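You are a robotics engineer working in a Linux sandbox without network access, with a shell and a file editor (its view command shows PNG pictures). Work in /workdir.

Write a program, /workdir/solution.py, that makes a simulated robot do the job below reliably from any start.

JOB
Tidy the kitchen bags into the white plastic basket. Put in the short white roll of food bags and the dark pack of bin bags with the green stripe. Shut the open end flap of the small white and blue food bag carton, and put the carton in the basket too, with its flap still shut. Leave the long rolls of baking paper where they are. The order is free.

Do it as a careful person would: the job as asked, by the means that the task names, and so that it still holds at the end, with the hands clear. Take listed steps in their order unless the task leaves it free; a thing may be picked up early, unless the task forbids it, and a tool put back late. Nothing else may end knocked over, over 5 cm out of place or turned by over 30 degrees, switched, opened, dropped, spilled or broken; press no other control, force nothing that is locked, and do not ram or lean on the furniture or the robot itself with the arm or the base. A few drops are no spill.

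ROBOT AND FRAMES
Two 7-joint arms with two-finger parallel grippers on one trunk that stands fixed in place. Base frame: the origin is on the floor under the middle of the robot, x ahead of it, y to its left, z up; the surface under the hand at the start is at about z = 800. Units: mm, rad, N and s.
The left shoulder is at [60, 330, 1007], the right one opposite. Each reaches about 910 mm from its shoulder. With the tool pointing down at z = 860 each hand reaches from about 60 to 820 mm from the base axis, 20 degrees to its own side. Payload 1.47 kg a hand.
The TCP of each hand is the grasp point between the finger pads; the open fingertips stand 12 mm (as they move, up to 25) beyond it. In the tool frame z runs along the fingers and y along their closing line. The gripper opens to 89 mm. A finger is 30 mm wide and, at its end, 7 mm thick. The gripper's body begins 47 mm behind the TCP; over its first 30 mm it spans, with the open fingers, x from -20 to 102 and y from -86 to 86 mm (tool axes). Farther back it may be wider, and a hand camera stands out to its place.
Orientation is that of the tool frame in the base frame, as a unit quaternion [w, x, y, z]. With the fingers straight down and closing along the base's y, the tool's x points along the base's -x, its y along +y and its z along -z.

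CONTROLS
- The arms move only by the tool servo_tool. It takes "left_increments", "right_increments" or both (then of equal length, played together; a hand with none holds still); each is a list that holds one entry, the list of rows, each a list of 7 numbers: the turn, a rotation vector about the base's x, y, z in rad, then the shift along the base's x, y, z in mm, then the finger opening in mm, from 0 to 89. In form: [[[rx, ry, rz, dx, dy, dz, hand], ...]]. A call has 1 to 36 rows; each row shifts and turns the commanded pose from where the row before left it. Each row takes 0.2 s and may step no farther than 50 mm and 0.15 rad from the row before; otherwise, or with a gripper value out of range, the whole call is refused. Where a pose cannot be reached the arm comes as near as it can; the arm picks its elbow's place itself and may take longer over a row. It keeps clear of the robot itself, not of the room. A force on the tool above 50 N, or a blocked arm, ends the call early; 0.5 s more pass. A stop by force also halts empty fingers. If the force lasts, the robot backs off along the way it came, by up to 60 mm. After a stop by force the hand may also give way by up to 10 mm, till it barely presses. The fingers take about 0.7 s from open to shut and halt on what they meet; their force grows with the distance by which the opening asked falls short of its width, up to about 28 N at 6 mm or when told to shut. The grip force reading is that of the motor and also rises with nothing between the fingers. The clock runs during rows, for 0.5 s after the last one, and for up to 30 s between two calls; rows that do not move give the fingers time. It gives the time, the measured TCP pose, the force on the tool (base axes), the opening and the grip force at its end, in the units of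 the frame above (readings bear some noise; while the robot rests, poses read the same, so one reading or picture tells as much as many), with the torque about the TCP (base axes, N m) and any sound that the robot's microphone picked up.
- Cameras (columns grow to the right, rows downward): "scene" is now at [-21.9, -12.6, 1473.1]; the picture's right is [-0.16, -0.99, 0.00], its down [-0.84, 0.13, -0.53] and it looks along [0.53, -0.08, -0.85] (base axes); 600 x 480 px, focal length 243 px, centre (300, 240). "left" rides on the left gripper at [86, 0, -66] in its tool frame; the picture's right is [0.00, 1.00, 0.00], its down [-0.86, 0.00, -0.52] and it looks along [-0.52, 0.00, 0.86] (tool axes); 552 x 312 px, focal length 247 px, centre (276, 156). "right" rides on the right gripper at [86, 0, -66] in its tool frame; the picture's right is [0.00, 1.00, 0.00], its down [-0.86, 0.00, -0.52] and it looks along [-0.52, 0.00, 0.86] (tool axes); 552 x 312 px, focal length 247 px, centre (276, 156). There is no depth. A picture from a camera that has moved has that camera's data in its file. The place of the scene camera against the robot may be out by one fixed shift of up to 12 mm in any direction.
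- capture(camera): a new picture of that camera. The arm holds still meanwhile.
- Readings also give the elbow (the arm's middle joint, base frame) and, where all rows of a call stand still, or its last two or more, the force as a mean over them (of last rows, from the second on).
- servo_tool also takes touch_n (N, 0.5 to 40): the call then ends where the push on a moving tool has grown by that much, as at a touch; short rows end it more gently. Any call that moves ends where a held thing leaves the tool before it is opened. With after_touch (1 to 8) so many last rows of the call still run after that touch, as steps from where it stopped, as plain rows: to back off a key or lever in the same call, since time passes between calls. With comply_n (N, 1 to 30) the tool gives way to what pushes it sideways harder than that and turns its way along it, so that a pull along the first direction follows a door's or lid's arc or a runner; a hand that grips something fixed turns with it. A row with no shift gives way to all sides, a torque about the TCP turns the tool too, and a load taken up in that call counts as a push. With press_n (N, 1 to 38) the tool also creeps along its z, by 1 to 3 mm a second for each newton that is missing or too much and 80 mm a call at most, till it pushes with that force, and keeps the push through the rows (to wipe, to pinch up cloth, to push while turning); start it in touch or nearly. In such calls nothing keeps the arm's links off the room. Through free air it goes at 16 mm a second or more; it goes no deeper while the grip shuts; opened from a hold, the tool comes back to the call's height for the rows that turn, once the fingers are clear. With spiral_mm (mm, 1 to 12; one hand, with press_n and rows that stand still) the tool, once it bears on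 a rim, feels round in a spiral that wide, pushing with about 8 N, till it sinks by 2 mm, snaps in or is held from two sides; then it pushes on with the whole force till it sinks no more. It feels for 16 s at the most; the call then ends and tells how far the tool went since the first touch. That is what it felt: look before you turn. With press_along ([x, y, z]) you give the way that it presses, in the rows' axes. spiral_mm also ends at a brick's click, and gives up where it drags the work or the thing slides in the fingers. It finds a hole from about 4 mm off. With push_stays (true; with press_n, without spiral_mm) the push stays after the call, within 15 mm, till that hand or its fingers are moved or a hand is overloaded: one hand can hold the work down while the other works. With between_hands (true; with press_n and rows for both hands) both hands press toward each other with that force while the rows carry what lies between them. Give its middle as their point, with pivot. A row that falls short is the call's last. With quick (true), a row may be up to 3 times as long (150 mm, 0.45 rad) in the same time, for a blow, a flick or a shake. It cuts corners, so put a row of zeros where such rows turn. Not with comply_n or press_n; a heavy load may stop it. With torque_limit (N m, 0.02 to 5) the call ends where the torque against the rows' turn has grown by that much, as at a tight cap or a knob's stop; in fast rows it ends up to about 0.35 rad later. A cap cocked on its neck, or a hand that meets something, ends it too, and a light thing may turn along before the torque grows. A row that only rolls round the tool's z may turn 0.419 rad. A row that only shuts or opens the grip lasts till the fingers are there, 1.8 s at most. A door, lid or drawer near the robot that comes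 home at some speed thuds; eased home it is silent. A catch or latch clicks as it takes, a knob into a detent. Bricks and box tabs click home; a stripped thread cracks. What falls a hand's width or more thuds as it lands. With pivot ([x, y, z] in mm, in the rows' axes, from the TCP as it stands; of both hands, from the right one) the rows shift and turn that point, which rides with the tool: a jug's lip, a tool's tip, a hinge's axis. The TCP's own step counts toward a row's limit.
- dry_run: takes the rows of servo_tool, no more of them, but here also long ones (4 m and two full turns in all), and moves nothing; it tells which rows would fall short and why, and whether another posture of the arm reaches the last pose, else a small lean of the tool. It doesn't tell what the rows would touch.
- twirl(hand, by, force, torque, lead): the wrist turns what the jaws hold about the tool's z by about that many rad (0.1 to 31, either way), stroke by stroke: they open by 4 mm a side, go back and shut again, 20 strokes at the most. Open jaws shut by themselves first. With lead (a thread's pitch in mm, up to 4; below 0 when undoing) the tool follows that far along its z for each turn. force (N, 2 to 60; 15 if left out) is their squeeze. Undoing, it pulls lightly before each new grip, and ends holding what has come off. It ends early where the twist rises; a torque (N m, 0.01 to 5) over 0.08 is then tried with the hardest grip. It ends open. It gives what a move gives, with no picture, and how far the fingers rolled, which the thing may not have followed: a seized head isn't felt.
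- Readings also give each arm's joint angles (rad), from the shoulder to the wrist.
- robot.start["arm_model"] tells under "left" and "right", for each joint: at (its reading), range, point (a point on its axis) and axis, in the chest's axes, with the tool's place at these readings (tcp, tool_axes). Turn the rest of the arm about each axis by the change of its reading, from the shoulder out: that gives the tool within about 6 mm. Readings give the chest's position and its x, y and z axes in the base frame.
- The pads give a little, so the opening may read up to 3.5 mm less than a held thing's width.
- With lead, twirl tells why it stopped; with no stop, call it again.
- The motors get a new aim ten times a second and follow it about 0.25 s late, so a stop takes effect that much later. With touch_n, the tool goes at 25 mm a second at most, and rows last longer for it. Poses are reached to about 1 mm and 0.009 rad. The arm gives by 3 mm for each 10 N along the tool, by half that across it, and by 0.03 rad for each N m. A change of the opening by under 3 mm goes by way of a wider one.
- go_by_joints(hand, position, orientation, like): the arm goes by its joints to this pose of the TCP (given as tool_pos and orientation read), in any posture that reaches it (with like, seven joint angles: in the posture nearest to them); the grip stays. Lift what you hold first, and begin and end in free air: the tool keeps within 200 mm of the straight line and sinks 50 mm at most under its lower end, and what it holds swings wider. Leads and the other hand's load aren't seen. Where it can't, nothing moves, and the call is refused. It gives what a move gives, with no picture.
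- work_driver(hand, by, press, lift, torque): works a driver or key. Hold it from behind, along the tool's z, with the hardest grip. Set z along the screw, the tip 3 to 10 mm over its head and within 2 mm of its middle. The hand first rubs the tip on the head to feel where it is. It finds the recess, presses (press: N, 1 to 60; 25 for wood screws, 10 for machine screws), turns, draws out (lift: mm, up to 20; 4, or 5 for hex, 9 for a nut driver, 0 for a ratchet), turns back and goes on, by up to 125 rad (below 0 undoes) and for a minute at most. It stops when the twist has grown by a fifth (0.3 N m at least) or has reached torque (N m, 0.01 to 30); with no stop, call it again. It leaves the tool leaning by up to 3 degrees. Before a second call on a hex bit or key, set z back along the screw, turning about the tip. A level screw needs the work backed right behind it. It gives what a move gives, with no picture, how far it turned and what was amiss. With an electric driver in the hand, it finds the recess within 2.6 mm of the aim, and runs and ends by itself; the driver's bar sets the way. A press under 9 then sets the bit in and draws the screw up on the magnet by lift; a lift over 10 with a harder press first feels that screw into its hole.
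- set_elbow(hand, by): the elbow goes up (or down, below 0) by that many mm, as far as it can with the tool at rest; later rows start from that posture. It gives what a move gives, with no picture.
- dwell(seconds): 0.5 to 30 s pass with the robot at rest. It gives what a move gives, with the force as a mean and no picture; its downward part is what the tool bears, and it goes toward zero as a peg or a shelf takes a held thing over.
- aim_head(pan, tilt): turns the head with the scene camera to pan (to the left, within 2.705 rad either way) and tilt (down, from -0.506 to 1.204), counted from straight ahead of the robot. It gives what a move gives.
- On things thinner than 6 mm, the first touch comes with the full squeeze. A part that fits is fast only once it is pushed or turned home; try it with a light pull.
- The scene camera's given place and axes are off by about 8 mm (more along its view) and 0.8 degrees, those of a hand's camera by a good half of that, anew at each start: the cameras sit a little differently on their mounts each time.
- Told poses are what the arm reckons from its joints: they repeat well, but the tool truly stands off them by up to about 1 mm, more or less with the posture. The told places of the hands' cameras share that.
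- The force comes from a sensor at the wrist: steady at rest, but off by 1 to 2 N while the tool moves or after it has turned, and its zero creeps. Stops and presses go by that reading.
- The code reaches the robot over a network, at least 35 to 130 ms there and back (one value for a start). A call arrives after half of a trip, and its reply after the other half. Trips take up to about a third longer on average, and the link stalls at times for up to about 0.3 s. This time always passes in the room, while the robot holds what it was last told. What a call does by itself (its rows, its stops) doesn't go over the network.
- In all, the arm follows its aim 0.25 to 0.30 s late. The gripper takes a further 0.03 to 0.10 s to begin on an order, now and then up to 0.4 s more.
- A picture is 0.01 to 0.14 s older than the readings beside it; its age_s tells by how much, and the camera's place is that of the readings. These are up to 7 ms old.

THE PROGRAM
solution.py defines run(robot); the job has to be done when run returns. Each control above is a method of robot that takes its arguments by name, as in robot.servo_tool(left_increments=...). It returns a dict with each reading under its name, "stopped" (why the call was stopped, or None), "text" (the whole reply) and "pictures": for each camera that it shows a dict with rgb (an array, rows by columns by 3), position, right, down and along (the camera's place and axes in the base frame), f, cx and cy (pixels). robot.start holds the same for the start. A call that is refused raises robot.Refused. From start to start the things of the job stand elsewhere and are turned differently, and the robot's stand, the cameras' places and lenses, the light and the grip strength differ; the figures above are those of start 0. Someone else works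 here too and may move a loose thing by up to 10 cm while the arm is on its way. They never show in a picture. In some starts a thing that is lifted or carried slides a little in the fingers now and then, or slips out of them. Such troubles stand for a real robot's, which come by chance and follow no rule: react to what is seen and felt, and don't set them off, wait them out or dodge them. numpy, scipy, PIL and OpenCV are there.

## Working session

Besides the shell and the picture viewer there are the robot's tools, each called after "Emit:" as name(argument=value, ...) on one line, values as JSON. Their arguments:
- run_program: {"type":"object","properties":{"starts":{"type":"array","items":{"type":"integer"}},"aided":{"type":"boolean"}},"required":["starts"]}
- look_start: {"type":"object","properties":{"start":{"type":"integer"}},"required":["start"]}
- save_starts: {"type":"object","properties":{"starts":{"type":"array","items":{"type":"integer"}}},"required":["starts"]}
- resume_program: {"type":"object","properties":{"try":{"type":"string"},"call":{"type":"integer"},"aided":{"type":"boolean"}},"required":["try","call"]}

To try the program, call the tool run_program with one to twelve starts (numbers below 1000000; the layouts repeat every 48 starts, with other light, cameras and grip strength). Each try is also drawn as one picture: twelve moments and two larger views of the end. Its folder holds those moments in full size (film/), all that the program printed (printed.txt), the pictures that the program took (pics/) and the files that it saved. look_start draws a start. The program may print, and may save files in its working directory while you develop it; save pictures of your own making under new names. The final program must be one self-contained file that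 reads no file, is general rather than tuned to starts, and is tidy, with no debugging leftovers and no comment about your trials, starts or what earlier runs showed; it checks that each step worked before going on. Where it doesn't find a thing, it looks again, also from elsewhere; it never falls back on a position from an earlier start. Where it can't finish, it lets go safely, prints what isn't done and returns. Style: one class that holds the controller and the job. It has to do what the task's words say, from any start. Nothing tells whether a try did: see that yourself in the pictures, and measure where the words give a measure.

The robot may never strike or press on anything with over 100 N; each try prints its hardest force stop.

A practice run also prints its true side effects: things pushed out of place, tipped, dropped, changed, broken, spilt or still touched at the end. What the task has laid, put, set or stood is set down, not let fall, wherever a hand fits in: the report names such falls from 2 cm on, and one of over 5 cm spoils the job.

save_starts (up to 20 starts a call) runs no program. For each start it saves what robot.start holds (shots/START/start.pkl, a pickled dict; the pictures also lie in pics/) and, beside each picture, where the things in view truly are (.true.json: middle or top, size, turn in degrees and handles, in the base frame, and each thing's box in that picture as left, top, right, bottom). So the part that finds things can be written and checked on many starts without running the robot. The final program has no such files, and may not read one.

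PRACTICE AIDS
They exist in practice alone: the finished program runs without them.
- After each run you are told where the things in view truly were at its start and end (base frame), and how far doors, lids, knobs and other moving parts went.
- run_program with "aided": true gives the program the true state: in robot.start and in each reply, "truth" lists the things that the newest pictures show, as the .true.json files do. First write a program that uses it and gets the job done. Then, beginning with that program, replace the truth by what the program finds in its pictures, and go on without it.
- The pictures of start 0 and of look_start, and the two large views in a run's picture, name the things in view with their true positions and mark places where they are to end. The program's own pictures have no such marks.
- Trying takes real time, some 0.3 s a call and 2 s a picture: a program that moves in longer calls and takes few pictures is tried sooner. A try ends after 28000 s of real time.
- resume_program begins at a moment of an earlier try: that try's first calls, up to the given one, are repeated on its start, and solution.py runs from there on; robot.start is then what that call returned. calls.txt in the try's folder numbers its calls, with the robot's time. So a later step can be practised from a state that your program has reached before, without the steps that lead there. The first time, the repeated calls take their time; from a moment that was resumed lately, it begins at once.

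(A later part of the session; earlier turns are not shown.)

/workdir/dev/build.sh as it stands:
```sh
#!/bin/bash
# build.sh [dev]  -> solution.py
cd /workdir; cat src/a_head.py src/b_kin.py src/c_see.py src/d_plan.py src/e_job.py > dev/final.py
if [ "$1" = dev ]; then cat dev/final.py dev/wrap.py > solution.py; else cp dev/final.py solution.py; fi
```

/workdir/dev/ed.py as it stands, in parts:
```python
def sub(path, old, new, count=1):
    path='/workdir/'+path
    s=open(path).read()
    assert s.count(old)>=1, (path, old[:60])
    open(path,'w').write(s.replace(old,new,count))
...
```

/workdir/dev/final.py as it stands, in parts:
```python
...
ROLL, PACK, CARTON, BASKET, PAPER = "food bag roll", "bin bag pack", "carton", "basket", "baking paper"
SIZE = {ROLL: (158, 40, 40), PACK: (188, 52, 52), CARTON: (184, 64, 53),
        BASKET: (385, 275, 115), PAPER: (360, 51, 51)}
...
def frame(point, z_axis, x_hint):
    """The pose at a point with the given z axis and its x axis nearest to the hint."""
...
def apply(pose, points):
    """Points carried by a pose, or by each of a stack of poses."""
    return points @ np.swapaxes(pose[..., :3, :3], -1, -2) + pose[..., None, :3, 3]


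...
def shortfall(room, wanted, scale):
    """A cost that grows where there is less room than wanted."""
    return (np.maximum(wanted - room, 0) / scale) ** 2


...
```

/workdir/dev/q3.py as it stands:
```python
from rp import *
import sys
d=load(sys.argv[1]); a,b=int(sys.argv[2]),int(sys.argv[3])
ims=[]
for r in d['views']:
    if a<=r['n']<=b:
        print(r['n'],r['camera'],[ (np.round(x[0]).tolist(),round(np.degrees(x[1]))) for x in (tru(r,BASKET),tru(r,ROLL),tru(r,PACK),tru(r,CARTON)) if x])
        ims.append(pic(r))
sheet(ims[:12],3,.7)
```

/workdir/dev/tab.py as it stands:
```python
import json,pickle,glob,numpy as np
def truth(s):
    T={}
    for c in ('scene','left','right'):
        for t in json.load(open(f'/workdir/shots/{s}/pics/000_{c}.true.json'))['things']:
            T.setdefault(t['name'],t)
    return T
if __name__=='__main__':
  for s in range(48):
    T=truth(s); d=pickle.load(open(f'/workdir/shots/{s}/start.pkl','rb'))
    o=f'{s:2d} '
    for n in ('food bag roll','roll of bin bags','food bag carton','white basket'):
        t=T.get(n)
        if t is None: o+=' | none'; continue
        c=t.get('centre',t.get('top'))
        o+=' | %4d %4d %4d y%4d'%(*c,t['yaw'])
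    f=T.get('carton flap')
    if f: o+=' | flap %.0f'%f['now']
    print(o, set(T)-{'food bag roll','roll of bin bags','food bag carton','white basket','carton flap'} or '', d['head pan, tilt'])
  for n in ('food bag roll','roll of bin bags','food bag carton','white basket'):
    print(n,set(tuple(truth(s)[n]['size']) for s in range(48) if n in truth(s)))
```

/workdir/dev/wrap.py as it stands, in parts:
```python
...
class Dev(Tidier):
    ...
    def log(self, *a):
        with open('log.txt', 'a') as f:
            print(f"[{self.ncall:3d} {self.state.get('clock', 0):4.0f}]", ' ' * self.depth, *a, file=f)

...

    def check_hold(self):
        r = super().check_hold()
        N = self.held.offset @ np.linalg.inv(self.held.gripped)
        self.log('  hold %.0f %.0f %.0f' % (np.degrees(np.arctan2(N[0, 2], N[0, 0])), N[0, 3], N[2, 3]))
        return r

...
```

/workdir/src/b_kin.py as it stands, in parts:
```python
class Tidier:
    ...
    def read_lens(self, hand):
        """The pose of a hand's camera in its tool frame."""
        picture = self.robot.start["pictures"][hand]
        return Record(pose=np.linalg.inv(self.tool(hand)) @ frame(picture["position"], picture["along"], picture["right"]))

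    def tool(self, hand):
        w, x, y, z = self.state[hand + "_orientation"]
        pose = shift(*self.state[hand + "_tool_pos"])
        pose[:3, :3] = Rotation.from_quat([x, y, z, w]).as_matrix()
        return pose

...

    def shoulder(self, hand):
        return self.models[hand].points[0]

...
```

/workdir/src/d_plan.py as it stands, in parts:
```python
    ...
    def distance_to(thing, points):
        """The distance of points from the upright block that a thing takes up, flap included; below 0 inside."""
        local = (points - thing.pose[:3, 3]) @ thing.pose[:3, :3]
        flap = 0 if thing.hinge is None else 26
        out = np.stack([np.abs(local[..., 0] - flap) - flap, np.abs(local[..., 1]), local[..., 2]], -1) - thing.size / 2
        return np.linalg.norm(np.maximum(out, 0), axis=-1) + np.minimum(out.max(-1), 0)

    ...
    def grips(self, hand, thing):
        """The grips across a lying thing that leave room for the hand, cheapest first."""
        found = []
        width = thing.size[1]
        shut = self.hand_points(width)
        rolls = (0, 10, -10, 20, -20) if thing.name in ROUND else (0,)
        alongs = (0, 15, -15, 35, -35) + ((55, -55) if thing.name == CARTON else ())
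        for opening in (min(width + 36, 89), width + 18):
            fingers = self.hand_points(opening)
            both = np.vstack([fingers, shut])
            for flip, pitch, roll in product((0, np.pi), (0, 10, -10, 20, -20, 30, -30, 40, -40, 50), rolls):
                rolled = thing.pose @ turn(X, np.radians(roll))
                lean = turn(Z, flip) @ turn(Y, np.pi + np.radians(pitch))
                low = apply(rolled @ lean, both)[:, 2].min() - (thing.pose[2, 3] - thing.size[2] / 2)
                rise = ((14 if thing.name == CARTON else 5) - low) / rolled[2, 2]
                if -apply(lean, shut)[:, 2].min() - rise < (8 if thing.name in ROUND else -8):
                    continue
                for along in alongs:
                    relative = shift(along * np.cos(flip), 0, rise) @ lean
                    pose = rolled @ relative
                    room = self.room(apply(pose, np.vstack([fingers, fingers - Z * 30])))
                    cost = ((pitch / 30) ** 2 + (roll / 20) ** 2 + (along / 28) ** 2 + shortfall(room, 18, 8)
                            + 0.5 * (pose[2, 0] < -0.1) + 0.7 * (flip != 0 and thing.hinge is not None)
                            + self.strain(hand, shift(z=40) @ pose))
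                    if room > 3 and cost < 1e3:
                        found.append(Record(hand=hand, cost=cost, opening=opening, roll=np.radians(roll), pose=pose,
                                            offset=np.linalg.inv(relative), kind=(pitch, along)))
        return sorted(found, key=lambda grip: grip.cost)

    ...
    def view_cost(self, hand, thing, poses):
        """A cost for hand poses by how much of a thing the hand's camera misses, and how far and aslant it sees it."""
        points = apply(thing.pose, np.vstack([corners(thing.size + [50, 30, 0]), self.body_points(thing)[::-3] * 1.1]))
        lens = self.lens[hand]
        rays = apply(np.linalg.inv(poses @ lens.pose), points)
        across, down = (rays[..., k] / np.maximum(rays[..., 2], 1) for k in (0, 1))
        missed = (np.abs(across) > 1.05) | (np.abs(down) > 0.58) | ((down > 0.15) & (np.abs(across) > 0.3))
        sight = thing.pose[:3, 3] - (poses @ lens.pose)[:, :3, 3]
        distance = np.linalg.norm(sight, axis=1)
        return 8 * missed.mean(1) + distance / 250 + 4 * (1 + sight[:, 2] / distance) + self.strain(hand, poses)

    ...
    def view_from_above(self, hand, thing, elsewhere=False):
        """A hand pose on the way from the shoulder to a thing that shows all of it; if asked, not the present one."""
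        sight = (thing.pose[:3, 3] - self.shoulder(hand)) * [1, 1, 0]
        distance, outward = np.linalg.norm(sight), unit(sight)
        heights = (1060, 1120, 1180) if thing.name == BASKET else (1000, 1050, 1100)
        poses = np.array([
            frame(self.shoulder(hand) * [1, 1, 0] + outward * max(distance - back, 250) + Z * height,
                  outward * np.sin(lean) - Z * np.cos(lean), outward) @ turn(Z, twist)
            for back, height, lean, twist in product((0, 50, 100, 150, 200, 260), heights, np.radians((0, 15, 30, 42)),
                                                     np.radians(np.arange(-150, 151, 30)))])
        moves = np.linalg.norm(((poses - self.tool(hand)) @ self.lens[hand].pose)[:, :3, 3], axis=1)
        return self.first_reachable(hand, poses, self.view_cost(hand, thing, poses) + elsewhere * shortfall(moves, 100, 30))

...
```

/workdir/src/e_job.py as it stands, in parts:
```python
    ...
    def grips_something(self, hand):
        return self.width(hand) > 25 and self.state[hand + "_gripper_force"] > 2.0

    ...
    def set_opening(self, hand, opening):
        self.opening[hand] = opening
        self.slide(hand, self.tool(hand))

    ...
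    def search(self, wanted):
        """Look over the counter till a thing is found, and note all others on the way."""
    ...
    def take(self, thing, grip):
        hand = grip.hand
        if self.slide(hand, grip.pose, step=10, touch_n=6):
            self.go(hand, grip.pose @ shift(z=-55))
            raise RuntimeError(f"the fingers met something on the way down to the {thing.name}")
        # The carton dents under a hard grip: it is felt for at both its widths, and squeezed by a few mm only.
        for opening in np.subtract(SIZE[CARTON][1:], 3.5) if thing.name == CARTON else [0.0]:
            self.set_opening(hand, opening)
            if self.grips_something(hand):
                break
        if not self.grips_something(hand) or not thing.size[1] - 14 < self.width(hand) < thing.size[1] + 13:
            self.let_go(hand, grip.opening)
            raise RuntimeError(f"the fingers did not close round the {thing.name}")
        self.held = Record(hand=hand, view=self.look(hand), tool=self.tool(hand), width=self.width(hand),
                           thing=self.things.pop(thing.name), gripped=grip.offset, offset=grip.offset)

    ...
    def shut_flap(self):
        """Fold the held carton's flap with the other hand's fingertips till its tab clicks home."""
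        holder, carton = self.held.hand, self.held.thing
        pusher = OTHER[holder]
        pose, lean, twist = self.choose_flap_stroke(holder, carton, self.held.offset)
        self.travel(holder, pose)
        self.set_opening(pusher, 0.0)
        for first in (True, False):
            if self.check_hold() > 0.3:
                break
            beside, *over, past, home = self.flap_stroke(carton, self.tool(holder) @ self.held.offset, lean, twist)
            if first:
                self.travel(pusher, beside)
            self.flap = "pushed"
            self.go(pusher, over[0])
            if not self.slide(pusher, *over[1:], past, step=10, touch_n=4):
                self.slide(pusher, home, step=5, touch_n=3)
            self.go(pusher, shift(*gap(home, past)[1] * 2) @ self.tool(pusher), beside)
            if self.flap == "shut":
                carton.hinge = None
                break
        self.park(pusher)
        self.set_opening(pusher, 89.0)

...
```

```bash
cd /workdir; cp solution.py dev/solution_dev_keep.py; cat > solution.py <<'E'
def run(robot):
    def op(w, n=1):
        r = robot.servo_tool(right_increments=[[[0,0,0,0,0,0,w]]*n])
        print(w, r['clock'], r['right_grip_width'], r['right_gripper_force'], r['right_contact_force'], r['stopped'], r.get('heard'))
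    op(60.5)
    r = robot.dwell(seconds=2); print(r['right_grip_width'], r['right_gripper_force'], r.get('heard'))
    op(75); op(60.5); op(75); op(89)
    robot.servo_tool(right_increments=[[[0,0,0,0,0,30,89]]*4])
E
```

```text
(no output)
```

Emit:
resume_program(try="031_start48", call=285)

```text
start 48: the program ran to its end; ended at 492 s after 7 calls; force stops 0; side effects: carton was dropped, not set down; food bag carton was let fall 24 cm into its place; picture: runs/032_start48/film.png
truly, at the start (base frame, mm): food bag roll middle [429.0, 203.0, 820.0], turned -101.0 degrees; white basket top [599.0, -350.0, 804.0], turned 157.0 degrees; carton flap middle [692.0, 265.0, 857.0], turned to 99.2 degrees (shut 0.0, open 170.0); food bag carton middle [806.0, 226.0, 826.0], turned 161.0 degrees; roll of bin bags middle [240.0, 117.0, 826.0], turned 69.0 degrees; white basket middle [599.0, -350.0, 857.0], turned 157.0 degrees
truly, at the end (base frame, mm): food bag roll middle [509.0, -309.0, 825.0], turned -114.0 degrees; white basket top [599.0, -350.0, 804.0], turned 157.0 degrees; carton flap middle [587.0, 88.0, 824.0], turned to 0.0 degrees (shut 0.0, open 170.0); food bag carton middle [494.0, 92.0, 826.0], turned -2.0 degrees; roll of bin bags middle [610.0, -410.0, 830.0], turned 157.0 degrees; rear dust tab middle [587.0, 109.0, 827.0], turned to 1.2 degrees (shut 0.0, open 150.0); unwrapped baking paper roll middle [665.0, 396.0, 825.0], turned 0.0 degrees; second drawer middle [512.0, 245.0, 539.0], slid to 0.0 (shut 0.0, open 595.0)
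truly, parts that move: carton flap turns from 0 (shut) to 170 (open) degrees: 99.2 at the start, 0 to 99.2 on the way, 0 at the end; rear dust tab turns from 0 (shut) to 150 (open) degrees: 0 at the start, 0 to 1.3 on the way, 1.2 at the end; front dust tab turns from 0 (shut) to 150 (open) degrees: 0 at the start, 0 to 1.2 on the way, 1.2 at the end; kitchen scale tare button slides from 0 (shut) to 2 (open) mm: -0 at the start, -0 to -0 on the way, -0 at the end; second drawer slides from 0 (shut) to 595 (open) mm: 0 at the start, 0 to 0 on the way, 0 at the end; third drawer slides from 0 (shut) to 595 (open) mm: 0 at the start, 0 to 0 on the way, 0 at the end; end cupboard door turns from 0 (shut) to 108 (open) degrees: 0 at the start, 0 to 0 on the way, 0 at the end
60.5 483.7 61.2 0.8 [0.3, 0.1, -0.1] stopped in row 1 (right hand): the held thing left the tool; the commanded pose is now the measured one None
61.2 0.4 None
75 487.3 75.2 0.1 [0.2, 0.4, 0.1] None None
60.5 488.3 61.2 2.0 [0.2, 0.4, -0.1] None None
75 489.3 74.8 0.0 [0.2, 0.4, 0.0] None None
89 490.3 88.8 0.0 [0.4, 0.7, -0.1] None None
```

```bash
cd /workdir; cat > solution.py <<'E'
def run(robot):
    def op(w, n=1):
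        r = robot.servo_tool(right_increments=[[[0,0,0,0,0,0,w]]*n])
        print(w, r['clock'], r['right_grip_width'], r['right_gripper_force'], r['right_contact_force'], r['stopped'], r.get('heard'))
    for w in (70, 66.5, 63.4, 70, 62.5, 70, 61.5, 70, 60.5, 70, 59.5, 70, 58.5, 70, 62, 89): op(w)
    robot.servo_tool(right_increments=[[[0,0,0,0,0,30,89]]*4])
E
```

```text
(no output)
```

Emit:
resume_program(try="031_start48", call=285)

```text
start 48: the program ran to its end; ended at 502 s after 17 calls; force stops 0; side effects: carton was dropped, not set down; food bag carton was let fall 24 cm into its place; picture: runs/033_start48/film.png
truly, at the start (base frame, mm): food bag roll middle [429.0, 203.0, 820.0], turned -101.0 degrees; white basket top [599.0, -350.0, 804.0], turned 157.0 degrees; carton flap middle [692.0, 265.0, 857.0], turned to 99.2 degrees (shut 0.0, open 170.0); food bag carton middle [806.0, 226.0, 826.0], turned 161.0 degrees; roll of bin bags middle [240.0, 117.0, 826.0], turned 69.0 degrees; white basket middle [599.0, -350.0, 857.0], turned 157.0 degrees
truly, at the end (base frame, mm): food bag roll middle [509.0, -309.0, 825.0], turned -114.0 degrees; white basket top [599.0, -350.0, 804.0], turned 157.0 degrees; carton flap middle [588.0, 88.0, 824.0], turned to 0.0 degrees (shut 0.0, open 170.0); food bag carton middle [496.0, 92.0, 826.0], turned -2.0 degrees; roll of bin bags middle [610.0, -410.0, 830.0], turned 157.0 degrees; unwrapped baking paper roll middle [665.0, 396.0, 825.0], turned 0.0 degrees; second drawer middle [512.0, 245.0, 539.0], slid to 0.0 (shut 0.0, open 595.0)
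truly, parts that move: carton flap turns from 0 (shut) to 170 (open) degrees: 99.2 at the start, 0 to 99.2 on the way, 0 at the end; second drawer slides from 0 (shut) to 595 (open) mm: 0 at the start, 0 to 0 on the way, 0 at the end; kitchen scale tare button slides from 0 (shut) to 2 (open) mm: -0 at the start, -0 to -0 on the way, -0 at the end
70 482.8 70.0 0.0 [0.1, 0.1, 0.0] None None
66.5 484.1 66.8 0.0 [0.3, 0.1, 0.0] None None
63.4 484.9 62.8 0.0 [0.0, 0.1, 0.0] None None
70 485.9 70.0 0.1 [0.1, 0.1, 0.0] None None
62.5 486.9 62.0 0.2 [0.2, 0.2, 0.0] None None
70 487.9 70.0 0.1 [0.1, 0.3, -0.1] None None
61.5 489.0 62.0 1.6 [0.1, 0.4, 0.1] None None
70 490.0 69.6 0.0 [0.1, 0.3, 0.0] None None
60.5 491.8 59.6 20.0 [0.1, 0.5, 0.5] None None
70 492.8 69.6 0.0 [0.2, 0.3, 0.0] None None
59.5 495.0 60.4 2.2 [-0.4, 0.0, 0.6] stopped in row 1 (right hand): the held thing left the tool; the commanded pose is now the measured one None
70 496.8 70.0 0.2 [0.3, 0.5, 0.2] None None
58.5 497.8 60.0 4.0 [0.4, 0.4, 0.1] None None
70 498.8 69.6 0.0 [0.4, 0.3, 0.0] None None
62 499.8 61.6 0.0 [0.3, 0.3, -0.2] None None
89 500.8 88.8 0.0 [0.2, 0.3, -0.1] None None
```

```bash
cd /workdir; awk '$1>=52 && $1<=54' runs/029_start11/calls.log | cut -c1-150; cat > solution.py <<'E'
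def run(robot):
    s = robot.start
    hand = min(('left','right'), key=lambda h: s[h+'_tool_pos'][2])
    def op(w, n=1):
        r = robot.servo_tool(**{hand+'_increments':[[[0,0,0,0,0,0,w]]*n]})
        return r
    t = s['clock']
    for w in (63.5, 63, 62.5, 62, 61.5, 61, 60.5, 62, 62.5, 63, 60.5, 60, 59.5, 59, 60.5):
        for start in (89, 70):
            t = op(start)['clock']
            r = op(w)
            print(start, w, round(r['clock']-t,1), r[hand+'_grip_width'], r[hand+'_gripper_force'], (r['stopped'] or '')[:50], r.get('heard') or '')
    op(89)
    robot.servo_tool(**{hand+'_increments':[[[0,0,0,0,0,30,89]]*4]})
E
```

```text
52 97.5 capture right    
53 100.4 servo_tool  {'touch_n': 6} right pos [681.3, 111.9, 840.1] w 88.9 gf 0.1 F [0.2, -0.2, 0.4] T [0.02, 0.04, 0.01] q [0.68, 1.07, 0.0, 0.86, -0
54 101.7 servo_tool   right pos [681.1, 111.9, 840.3] w 63.2 gf 11.2 F [0.0, -0.4, 2.2] T [-0.02, 0.07, 0.01] q [0.68, 1.07, 0.0, 0.86, -0.3, 1.0, 0.9
```

Emit:
resume_program(try="029_start11", call=53)

```text
start 11: the program ran to its end; ended at 172 s after 62 calls; force stops 0; side effects: none; picture: runs/034_start11/film.png
truly, at the start (base frame, mm): food bag roll middle [318.0, 15.0, 820.0], turned 74.0 degrees; white basket top [557.0, -405.0, 804.0], turned 16.0 degrees; carton flap middle [557.0, 130.0, 857.0], turned to 99.2 degrees (shut 0.0, open 170.0); food bag carton middle [677.0, 115.0, 826.0], turned 173.0 degrees; roll of bin bags middle [325.0, 234.0, 826.0], turned 167.0 degrees; rear dust tab middle [584.0, 106.0, 827.0], turned to 0.0 degrees (shut 0.0, open 150.0); white basket middle [557.0, -405.0, 857.0], turned 16.0 degrees
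truly, at the end (base frame, mm): food bag roll middle [648.0, -380.0, 825.0], turned 106.0 degrees; carton flap middle [558.0, 128.0, 856.0], turned to 97.6 degrees (shut 0.0, open 170.0); food bag carton middle [678.0, 112.0, 826.0], turned 172.0 degrees; roll of bin bags middle [520.0, -471.0, 830.0], turned -164.0 degrees; unwrapped baking paper roll middle [665.0, 253.0, 825.0], turned 0.0 degrees; kitchen scale tare button middle [677.0, 358.0, 819.0], slid to -0.0 (shut 0.0, open 2.0); kitchen scale middle [760.0, 418.0, 809.0], turned -87.0 degrees
truly, parts that move: carton flap turns from 0 (shut) to 170 (open) degrees: 99.2 at the start, 97.6 to 99.2 on the way, 97.6 at the end; rear dust tab turns from 0 (shut) to 150 (open) degrees: 0 at the start, 0 to 0 on the way, 0 at the end; second drawer slides from 0 (shut) to 595 (open) mm: 0 at the start, 0 to 0 on the way, 0 at the end; kitchen scale tare button slides from 0 (shut) to 2 (open) mm: -0 at the start, -0 to -0 on the way, -0 at the end
89 63.5 1.1 64.0 3.3  
70 63.5 1.0 64.4 0.9  
89 63 1.2 64.0 2.1  
70 63 1.1 64.0 2.5  
89 62.5 1.6 63.6 3.1  
70 62.5 1.1 63.6 3.1  
89 62 1.0 63.6 2.9  
70 62 1.5 63.2 2.6  
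89 61.5 2.5 62.0 2.0 stopped in row 1 (right hand): the held thing left 
70 61.5 1.0 62.0 0.4  
89 61 1.2 62.0 2.5  
70 61 1.1 62.0 2.4  
89 60.5 1.8 74.9 0.1  
70 60.5 1.0 61.2 1.7  
89 62 1.2 62.0 0.1  
70 62 1.1 62.0 0.1  
89 62.5 1.0 62.8 0.0  
70 62.5 1.0 62.0 0.0  
89 63 1.1 62.8 0.2  
70 63 1.0 62.8 0.0  
89 60.5 1.3 61.2 0.6  
70 60.5 1.0 61.2 2.0  
89 60 1.2 60.8 2.6  
70 60 1.0 60.8 2.5  
89 59.5 2.0 59.7 25.2  
70 59.5 1.0 60.1 1.8  
89 59 1.3 60.1 2.7  
70 59 1.0 60.1 2.4  
89 60.5 1.0 60.8 0.0  
70 60.5 1.1 60.8 0.0
```

```bash
cd /workdir; cat > solution.py <<'E'
def run(robot):
    s = robot.start
    hand = min(('left','right'), key=lambda h: s[h+'_tool_pos'][2])
    def op(w, n=1):
        r = robot.servo_tool(**{hand+'_increments':[[[0,0,0,0,0,0,w]]*n]})
        return r
    for k in range(12):
        t = op(89)['clock']
        out = []
        for w in (60.5, 57.0):
            r = op(w)
            out.append((w, r[hand+'_grip_width'], r[hand+'_gripper_force'], bool(r['stopped']), r.get('heard')))
            if 0.4 < r[hand+'_gripper_force'] < 4:
                w = r[hand+'_grip_width'] - 3.2
                r = op(w)
                out.append((round(w,1), r[hand+'_grip_width'], r[hand+'_gripper_force'], bool(r['stopped']), r.get('heard')))
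            if r[hand+'_gripper_force'] > 0.4: break
        print(out)
    op(89)
    robot.servo_tool(**{hand+'_increments':[[[0,0,0,0,0,30,89]]*4]})
E
```

```text
(no output)
```

Emit:
resume_program(try="031_start48", call=285)

```text
start 48: the program ran to its end; ended at 524 s after 38 calls; force stops 0; side effects: carton was dropped, not set down; food bag carton was let fall 24 cm into its place; picture: runs/035_start48/film.png
truly, at the start (base frame, mm): food bag roll middle [429.0, 203.0, 820.0], turned -101.0 degrees; white basket top [599.0, -350.0, 804.0], turned 157.0 degrees; carton flap middle [692.0, 265.0, 857.0], turned to 99.2 degrees (shut 0.0, open 170.0); food bag carton middle [806.0, 226.0, 826.0], turned 161.0 degrees; roll of bin bags middle [240.0, 117.0, 826.0], turned 69.0 degrees; white basket middle [599.0, -350.0, 857.0], turned 157.0 degrees
truly, at the end (base frame, mm): food bag roll middle [509.0, -309.0, 825.0], turned -114.0 degrees; white basket top [599.0, -350.0, 804.0], turned 157.0 degrees; carton flap middle [587.0, 88.0, 824.0], turned to 0.0 degrees (shut 0.0, open 170.0); food bag carton middle [495.0, 92.0, 826.0], turned -2.0 degrees; roll of bin bags middle [610.0, -410.0, 830.0], turned 157.0 degrees; unwrapped baking paper roll middle [665.0, 396.0, 825.0], turned 0.0 degrees; second drawer middle [512.0, 245.0, 539.0], slid to 0.0 (shut 0.0, open 595.0)
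truly, parts that move: carton flap turns from 0 (shut) to 170 (open) degrees: 99.2 at the start, 0 to 99.2 on the way, 0 at the end; second drawer slides from 0 (shut) to 595 (open) mm: 0 at the start, 0 to 0 on the way, 0 at the end; kitchen scale tare button slides from 0 (shut) to 2 (open) mm: -0 at the start, -0 to -0 on the way, -0 at the end
[(60.5, 61.2, 0.9, True, None), (58.0, 60.4, 9.3, False, None)]
[(60.5, 61.2, 0.5, False, None), (58.0, 60.4, 9.1, False, None)]
[(60.5, 61.2, 0.6, False, None), (58.0, 60.4, 9.4, False, None)]
[(60.5, 61.2, 0.6, False, None), (58.0, 60.4, 8.5, False, None)]
[(60.5, 61.2, 1.0, False, None), (58.0, 60.4, 8.8, False, None)]
[(60.5, 61.2, 1.6, False, None), (58.0, 60.4, 9.3, False, None)]
[(60.5, 61.2, 1.2, False, None), (58.0, 60.4, 9.2, False, None)]
[(60.5, 61.2, 1.0, False, None), (58.0, 60.4, 8.4, False, None)]
[(60.5, 61.2, 0.9, False, None), (58.0, 60.4, 8.7, False, None)]
[(60.5, 61.2, 0.7, False, None), (58.0, 60.4, 8.9, False, None)]
[(60.5, 61.2, 1.1, False, None), (58.0, 60.4, 8.9, False, None)]
[(60.5, 61.2, 0.9, False, None), (58.0, 60.4, 8.6, False, None)]
```

```bash
cd /workdir; awk '{n=substr($0,2,3)+0} n>=72 && n<=94' runs/031_start52/log.txt | cut -c1-200; awk '$1>=79 && $1<=93' runs/031_start52/calls.log | sed 's/ q \[[^]]*\]//' | cut -c1-220; cd dev; python3 q3.py 031_start52 76 92 | cut -c1-200
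```

```text
[ 72  145]      close right carton (717,-27) y-44 sc 1.00 seen 1.00 z1.08 h[0, 0, 1]99  | err [1.0, -4.0] dyaw -0.9
[ 74  148]      NOT BELOW  | err [1.0, -4.0] dyaw -0.9
[ 77  152]      close right carton (718,-26) y-44 sc 1.00 seen 1.00 z1.08 h[0, 0, 1]99  | err [2.0, -3.0] dyaw -0.9
[ 78  155]    take  
[ 82  162]   shut_flap
[ 83  162]    REFUSED go_by_joints it found no way there; nothing moved
[ 88  170]      hold 12 -3 31
[ 88  170]  SETBACK the left hand cannot reach a pose
[ 88  170]  tidy carton
[ 89  172]   put_on_counter
[ 90  172]      hold 12 -2 30
[ 93  182]  SETBACK the carton slipped from the fingers
[ 93  182]  tidy carton
79 157.4 servo_tool  {'touch_n': 6} right pos [706.7, -16.4, 839.9] w 88.8 gf 0.0 F [-0.2, 0.1, 0.0] T [-0.02, -0.03, 0.0]  
80 159.9 servo_tool   right pos [706.8, -16.4, 840.2] w 63.2 gf 7.0 F [-0.1, -0.1, 1.5] T [-0.03, 0.06, -0.02]  
81 159.9 capture right    
82 161.8 servo_tool   right pos [707.2, -16.4, 994.1] w 63.2 gf 7.7 F [0.1, 0.2, -0.7] T [-0.04, 0.0, -0.03]  
83 161.8 go_by_joints   right pos [707.2, -16.4, 994.1] w 63.2 gf 7.7 F [0.1, 0.2, -0.7] T [-0.04, 0.0, -0.03]  
84 165.9 servo_tool   right pos [621.1, -5.9, 1025.1] w 63.2 gf 7.6 F [-0.7, 0.2, 0.6] T [-0.03, -0.12, -0.01]  
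85 167.5 go_by_joints   right pos [575.4, 5.9, 1017.7] w 63.2 gf 7.4 F [0.2, 0.3, -0.2] T [-0.05, -0.01, -0.02]  
86 169.0 go_by_joints   right pos [529.8, 16.5, 989.8] w 63.2 gf 7.2 F [0.2, -0.2, -0.1] T [0.01, -0.02, -0.03]  
87 170.4 servo_tool   left pos [174.1, 574.4, 1200.0] w 0.0 gf 22.7 F [-3.1, -0.8, 2.0] T [0.17, -0.44, -0.04]  
88 170.4 capture right    
89 171.9 servo_tool   right pos [529.7, 16.8, 1038.5] w 63.2 gf 7.4 F [0.1, 0.1, -0.6] T [-0.02, -0.02, -0.01]  
90 171.9 capture right    
91 173.8 go_by_joints   right pos [553.4, 9.0, 1037.9] w 63.2 gf 6.8 F [-0.3, -0.3, -0.5] T [0.02, -0.09, -0.03]  
93 181.6 dwell     
93 181.6 servo_tool  {'touch_n': 4} right pos [552.5, 8.8, 904.3] w 60.4 gf 0.1 F [-0.1, -0.1, 0.0] T [0.01, -0.02, -0.01]  
77 right [([649.0, -407.0, 804.0], -7), ([740.0, -427.0, 824.0], -98), ([630.0, -353.0, 829.0], 172), ([716.0, -23.0, 826.0], -43)]
81 right [([649.0, -407.0, 804.0], -7), ([740.0, -427.0, 824.0], -98), ([630.0, -353.0, 829.0], 172), ([715.0, -24.0, 827.0], -43)]
88 right [([649.0, -407.0, 804.0], -7), ([740.0, -427.0, 824.0], -98), ([630.0, -353.0, 829.0], 172), ([518.0, 21.0, 969.0], 160)]
90 right [([649.0, -407.0, 804.0], -7), ([740.0, -427.0, 824.0], -98), ([630.0, -353.0, 829.0], 172), ([518.0, 21.0, 1018.0], 160)]
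```

View /workdir/dev/v.png

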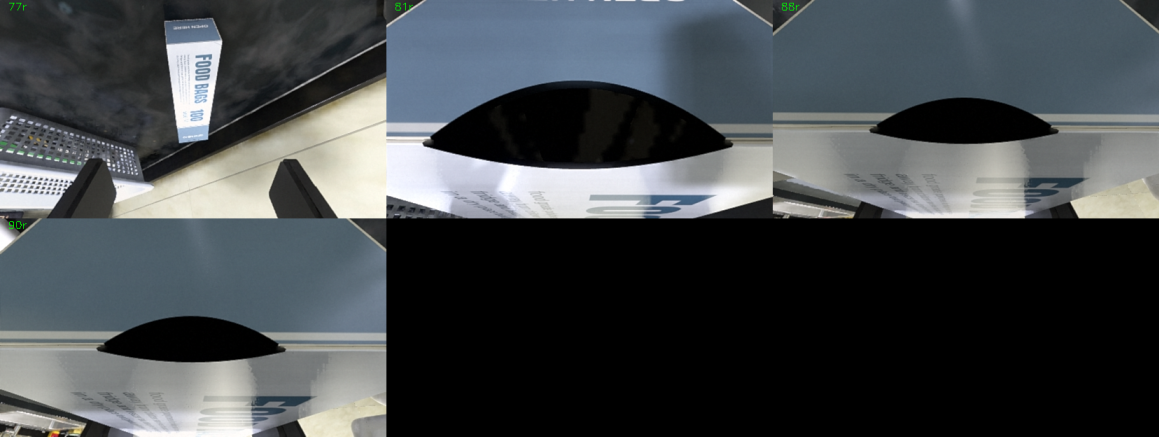

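```bash
cd /workdir; cat > dev/g2.py <<'E'
import re,glob,collections
C=collections.Counter()
for d in sorted(glob.glob('/workdir/runs/0[23][0-9]_start*')):
    if not '026' <= d.split('/')[-1][:3] <= '031': continue
    try: log=open(d+'/log.txt').read().splitlines()
    except Exception: continue
    cur=None; g=None
    for i,l in enumerate(log):
        if 'tidy ' in l: cur=l.split('tidy ')[1].strip()
        m=re.search(r'grip (\w+) cost ([\d.]+) kind (\(.*\)) roll (\S+) open (\S+) direct (\w+)',l)
        if m: g=m
        if l.strip().endswith('take'):
            C[cur[:8],eval(g[3])[0]]+=1
            if cur=='carton' and eval(g[3])[0]<=-20: print(d[-11:],g[0])
print(sorted(C.items()))
E
python3 dev/g2.py; awk '{n=substr($0,2,3)+0} n>=64 && n<=72' runs/031_start52/log.txt | cut -c1-200
```

```text
029_start22 grip right cost 1.4 kind (-20, 0) roll 0 open 89 direct True
030_start31 grip left cost 2.6 kind (-20, 0) roll 0 open 89 direct False
030_start31 grip right cost 1.4 kind (-20, 0) roll 0 open 89 direct True
030_start34 grip right cost 3.9 kind (-30, -35) roll 0 open 89 direct True
030_start46 grip right cost 1.4 kind (-20, 0) roll 0 open 89 direct True
031_start52 grip right cost 2.7 kind (-20, -15) roll 0 open 89 direct True
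[(('bin bag ', -10), 2), (('bin bag ', 0), 29), (('bin bag ', 10), 13), (('bin bag ', 20), 6), (('carton', -30), 1), (('carton', -20), 5), (('carton', -10), 3), (('carton', 0), 37), (('carton', 10), 7), (('carton', 20), 10), (('carton', 30), 7), (('carton', 40), 3), (('food bag', 10), 42), (('food bag', 20), 1)]
[ 69  139]     close right basket (650,-408) y172 sc 0.99 seen 0.72 z1.06  | err [1.0, -1.0] dyaw -0.9
[ 69  139]     arrival bin bag pack True True share 1.13
[ 69  139]  tidy carton
[ 69  139]   pick_up carton
[ 69  139]      grip right cost 2.7 kind (-20, -15) roll 0 open 89 direct True cpu 1.3
[ 72  145]      close right carton (717,-27) y-44 sc 1.00 seen 1.00 z1.08 h[0, 0, 1]99  | err [1.0, -4.0] dyaw -0.9
```

```bash
cd /workdir/dev; cat ed.py | head -20; python3 - <<'E'
from ed import *
sub(E, '''        # The carton dents under a hard grip: it is felt for at both its widths, and squeezed by a few mm only.
        for opening in np.subtract(SIZE[CARTON][1:], 3.5) if thing.name == CARTON else [0.0]:
            self.set_opening(hand, opening)
            if self.grips_something(hand):
                break
''', '''        if thing.name == CARTON:
            self.pinch_carton(hand)
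        else:
            self.set_opening(hand, 0.0)
''')
sub(E, '''    def check_hold(self):''', '''    def pinch_carton(self, hand):
        """Feel for the carton lying flat, dented or on its side, and squeeze it by 3 mm only, since more crushes it."""
        _, width, height = SIZE[CARTON]
        for opening in (width - 3.5, width - 6.5, height - 3.5):
            self.set_opening(hand, opening)
            if self.squeeze(hand) > 0.35:
                break
        if 0.35 < self.squeeze(hand) < 4:
            self.set_opening(hand, self.width(hand) - 3.2)

    def check_hold(self):''')
sub(E, '''self.state[hand + "_gripper_force"] > 2.0''', '''self.squeeze(hand) > 2.0''')
sub(B, '''    def shoulder(self, hand):''', '''    def squeeze(self, hand):
        return self.state[hand + "_gripper_force"]

    def shoulder(self, hand):''')
sub(E, '''            self.flap = "pushed"
''', '''            if self.flap == "open":
                self.flap = "pushed"
''')
sub(B, '''        return Record(pose=np.linalg.inv(self.tool(hand)) @ frame(picture["position"], picture["along"], picture["right"]))''',
 '''        return np.linalg.inv(self.tool(hand)) @ frame(picture["position"], picture["along"], picture["right"])''')
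sub(D, '''        lens = self.lens[hand]
        rays = apply(np.linalg.inv(poses @ lens.pose), points)''', '''        lenses = poses @ self.lens[hand]
        rays = apply(np.linalg.inv(lenses), points)''')
sub(D, '''(poses @ lens.pose)[:, :3, 3]''', '''lenses[:, :3, 3]''')
sub(D, '''@ self.lens[hand].pose)[:, :3, 3]''', '''@ self.lens[hand])[:, :3, 3]''')
sub(D, '''                    cost = ((pitch / 30) ** 2 + (roll / 20) ** 2 + (along / 28) ** 2 + shortfall(room, 18, 8)
''', '''                    from_lens = self.distance_to(thing, (pose @ self.lens[hand])[:3, 3])
                    cost = ((pitch / 30) ** 2 + (roll / 20) ** 2 + (along / 28) ** 2
                            + shortfall(room, 18, 8) + shortfall(from_lens, 35, 12)
''')
E
grep -n "lens" ../src/*.py wrap.py *.py | grep "\.pose\b" | grep "lens\[hand\]\.pose\|lens\.pose"; cat p1.py | head -40
```

```text
def sub(path, old, new, count=1):
    path='/workdir/'+path
    s=open(path).read()
    assert s.count(old)>=1, (path, old[:60])
    open(path,'w').write(s.replace(old,new,count))
def between(path, a, b, new):
    path='/workdir/'+path
    s=open(path).read()
    i=s.index(a); j=s.index(b,i) if b else len(s)
    open(path,'w').write(s[:i]+new+s[j:])
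A,B,C,D,E,W='src/a_head.py','src/b_kin.py','src/c_see.py','src/d_plan.py','src/e_job.py','dev/wrap.py'
final.py:991:        rays = apply(np.linalg.inv(poses @ lens.pose), points)
final.py:994:        sight = thing.pose[:3, 3] - (poses @ lens.pose)[:, :3, 3]
final.py:1015:        moves = np.linalg.norm(((poses - self.tool(hand)) @ self.lens[hand].pose)[:, :3, 3], axis=1)
sol_keep.py:945:        rays = apply(np.linalg.inv(poses @ lens.pose), points)
sol_keep.py:948:        sight = thing.pose[:3, 3] - (poses @ lens.pose)[:, :3, 3]
sol_keep.py:969:        moves = np.linalg.norm(((poses - self.tool(hand)) @ self.lens[hand].pose)[:, :3, 3], axis=1)
solution_dev_keep.py:991:        rays = apply(np.linalg.inv(poses @ lens.pose), points)
solution_dev_keep.py:994:        sight = thing.pose[:3, 3] - (poses @ lens.pose)[:, :3, 3]
solution_dev_keep.py:1015:        moves = np.linalg.norm(((poses - self.tool(hand)) @ self.lens[hand].pose)[:, :3, 3], axis=1)
# offline planning on the true layouts
import sys,pickle,time,types
sys.path.insert(0,'/workdir/dev')
from tab import truth
exec(open('/workdir/dev/final.py').read())
TN={ROLL:'food bag roll',PACK:'roll of bin bags',CARTON:'food bag carton',BASKET:'white basket'}
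BK={17:(700,-290,115),18:(87,-702,-53),40:(835,-330,90)}
def go(s):
    d=pickle.load(open(f'/workdir/shots/{s}/start.pkl','rb')); T=truth(s); t=Tidier(types.SimpleNamespace(start=d)); t0=time.time()
    for h in HANDS: t.state[h+'_joint angles']=t.inverse(h,t.perch(h))
    for n,k in TN.items():
        if k in T: c=T[k].get('centre',T[k].get('top')); a=(c[0],c[1],T[k]['yaw'])
        else: a=BK[s]
        t.things[n]=t.make_thing(n,a[0],a[1],np.radians(a[2]),hinge=Z if n==CARTON else None); t.first_poses[n]=t.things[n].pose
    if 'unwrapped baking paper roll' in T: t.things[PAPER]=t.make_thing(PAPER,*T['unwrapped baking paper roll']['centre'][:2],0); t.first_poses[PAPER]=t.things[PAPER].pose
    o=f'{s:2d}'; cov=np.zeros((105,157),bool); gx,gy=np.meshgrid(np.arange(-156,157,2.),np.arange(-104,105,2.))
    try:
      t.view_from_above(t.basket_hand(),t.things[BASKET])
      for n in ITEMS:
        o+=' |'
        for k in range(4):
            th=t.things[n]; g=t.choose_grip(th)
            if g is None:
                dr=t.choose_draw(th); t.view_before_grip(dr,th); th.pose=shift(*dr.way)@th.pose; o+=' draw%s%d/%d'%(dr.hand[0],np.linalg.norm(dr.way),np.degrees(np.arccos(-dr.pose[2,2]))); continue
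            t.view_before_grip(g,th)
            o+=' %s(p%d s%d r%d c%.0f)'%(g.hand[0].upper(),*g.kind,np.degrees(g.roll),g.cost); t.things.pop(n)
            if not g.direct:
                c,p,ov=t.first_way_down(g.hand,th,g.offset,*t.places_on_counter(g.hand,th,g.offset)); L=p@g.offset
                t.things[n]=t.make_thing(n,*L[:2,3],heading(L[:,0]),hinge=th.hinge); t.brought_nearer.add(n); o+='>'; continue
            if n==CARTON:
                p,le,tw=t.choose_flap_stroke(g.hand,th,g.offset); o+=' F%d/%d'%(np.degrees(le),np.degrees(tw)); th.hinge=None
            c,p,ov=t.first_way_down(g.hand,th,g.offset,*t.places_in_basket(g.hand,th,g.offset,t.later_costs(n)))
            L=np.linalg.inv(t.floor())@p@g.offset
            b=t.make_thing(n,*L[:2,3],heading(L[:,0])); b.pose[2,3]-=800; cov|=t.distance_to(b,np.stack([gx,gy,gx*0+10],-1))<2
            t.contents[n]=b; t.floor_room=2*(distance_transform_edt(~cov)-distance_transform_edt(cov))
            o+=' [%d %d %s r%d c%.1f]'%(*L[:2,3].round(),'x' if abs(L[0,0])<.5 else 'l',round(np.degrees(np.arccos(min(L[2,2],1)))),c); break
    except Exception as e: o+=' EXC '+repr(e)
    print(o,'%.0fs'%(time.time()-t0),flush=True)
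if __name__=='__main__':
    for s in eval(sys.argv[1]): go(s)
```

```bash
cd /workdir; cat > dev/g3.py <<'E'
import re,glob,collections
import numpy as np
T=[]; H=collections.defaultdict(list)
for d in sorted(glob.glob('/workdir/runs/0*_start*')):
    r=d.split('/')[-1]
    if not '012' <= r[:3] <= '031': continue
    try: log=open(d+'/log.txt').read().splitlines()
    except Exception: continue
    cur=None; t0=None; last=''; out=[]
    for i,l in enumerate(log):
        m=re.match(r'\[\s*(\d+)\s+(\d+)\]\s*(.*)',l)
        if not m: continue
        n,t,s=int(m[1]),int(m[2]),m[3]
        if s.startswith('tidy'): cur=s[5:6]
        if s.startswith('take'): t0=t; last='lift'
        if s.split()[0] in('shut_flap','put_in_basket','put_on_counter'): last=s.split()[0]; t1=t
        if 'slipped' in s and t0 is not None: out.append(f"{cur}:{last}+{t-t0}"); t0=None
        if s.startswith('set_down') and t0 is not None: out.append(f"{cur}ok")
    if any(':' in o for o in out): print(r,' '.join(out))
E
python3 dev/g3.py
```

```text
015_start0 f:lift+6 fok bok cok c:put_on_counter+8
015_start12 fok b:lift+7 b:lift+7 cok c:put_on_counter+12 cok
015_start40 fok bok c:put_on_counter+18 cok
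017_start0 fok bok cok c:lift+8 c:shut_flap+13 c:lift+9 cok
017_start12 fok b:lift+8 bok c:shut_flap+14 cok
017_start40 fok bok cok c:shut_flap+12 cok c:lift+8 cok
018_start10 f:lift+9 fok bok c:shut_flap+12 cok
018_start18 fok bok c:shut_flap+11 c:put_in_basket+37 cok
018_start24 f:put_in_basket+10 fok bok cok cok
018_start33 fok b:lift+9 bok b:lift+8 bok
018_start47 fok bok cok cok c:lift+8 cok
023_start28 fok b:lift+9 b:lift+10 b:lift+8 b:put_in_basket+12 bok c:lift+8 cok cok
023_start33 fok b:lift+9 b:put_on_counter+14 bok bok c:put_on_counter+19 cok cok
023_start44 fok bok c:lift+9 cok cok cok c:put_on_counter+27 cok
024_start1 f:lift+8 f:lift+9 fok b:put_in_basket+12 b:lift+10 bok c:lift+9 c:lift+8 c:lift+8 cok c:shut_flap+31 cok
024_start4 fok bok c:shut_flap+15 cok
024_start5 f:lift+9 fok bok cok c:shut_flap+10 cok
024_start8 f:lift+10 fok bok cok
027_start5 b:put_in_basket+11 b:lift+9 bok cok
028_start5 fok b:put_in_basket+11 bok cok cok
029_start14 f:lift+9 fok bok c:shut_flap+11 cok
029_start23 f:lift+8 f:lift+9 f:lift+9 f:lift+9 fok b:lift+9 b:put_on_counter+19 b:lift+9 bok c:put_on_counter+14 cok
030_start29 fok bok c:put_on_counter+13 c:put_in_basket+31 cok
030_start32 fok bok c:lift+8 cok
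030_start34 fok b:put_in_basket+12 bok cok
030_start42 fok b:lift+10 bok cok
031_start48 fok bok c:lift+9 cok c:shut_flap+14 c:lift+7 c:lift+8 c:lift+9 c:lift+7 c:put_on_counter+47 c:shut_flap+15 cok cok cok
031_start49 f:put_in_basket+12 fok bok cok cok
031_start50 fok bok c:shut_flap+11 cok
031_start52 fok b:put_in_basket+13 bok c:put_on_counter+27 cok
031_start53 fok b:lift+9 b:lift+9 bok cok
031_start55 fok b:put_in_basket+13 bok c:put_on_counter+10 c:shut_flap+10 c:shut_flap+10 cok
```

```bash
cd /workdir; dev/build.sh dev; cd dev; timeout 500 python3 p1.py '[4,22,31,34,46]' 2>&1 | cut -c1-220
```

```text
 4 | R(p10 s0 r0 c0) [-96 0 x r15 c0.4] | R(p0 s0 r0 c0) [42 -42 l r15 c1.3] | R(p30 s0 r0 c2) F45/0 [42 42 l r15 c2.1] 5s
22 | R(p10 s0 r0 c0) [-96 0 x r15 c0.4] | R(p10 s0 r0 c0) [42 -42 l r15 c1.3] | R(p-10 s0 r0 c1) F45/0 [42 48 l r15 c2.1] 5s
31 | R(p10 s0 r0 c0) [-96 0 x r15 c0.7] | R(p10 s0 r-10 c1) [42 48 l r22 c1.3] | L(p20 s0 r0 c3)> R(p10 s0 r0 c1) F45/0 [42 -42 l r15 c1.6] 7s
34 | R(p10 s0 r0 c0) [-96 0 x r15 c0.4] | R(p0 s0 r0 c0) [42 42 l r15 c1.3] | R(p-30 s-35 r0 c4) F45/0 [42 -42 l r15 c1.7] 6s
46 | R(p10 s0 r-10 c1) [-96 0 x r15 c0.3] | R(p10 s15 r20 c2) [42 48 l r15 c0.9] | L(p30 s0 r0 c1)> R(p10 s15 r0 c2) F45/0 [42 -42 l r15 c0.9] 6s
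```

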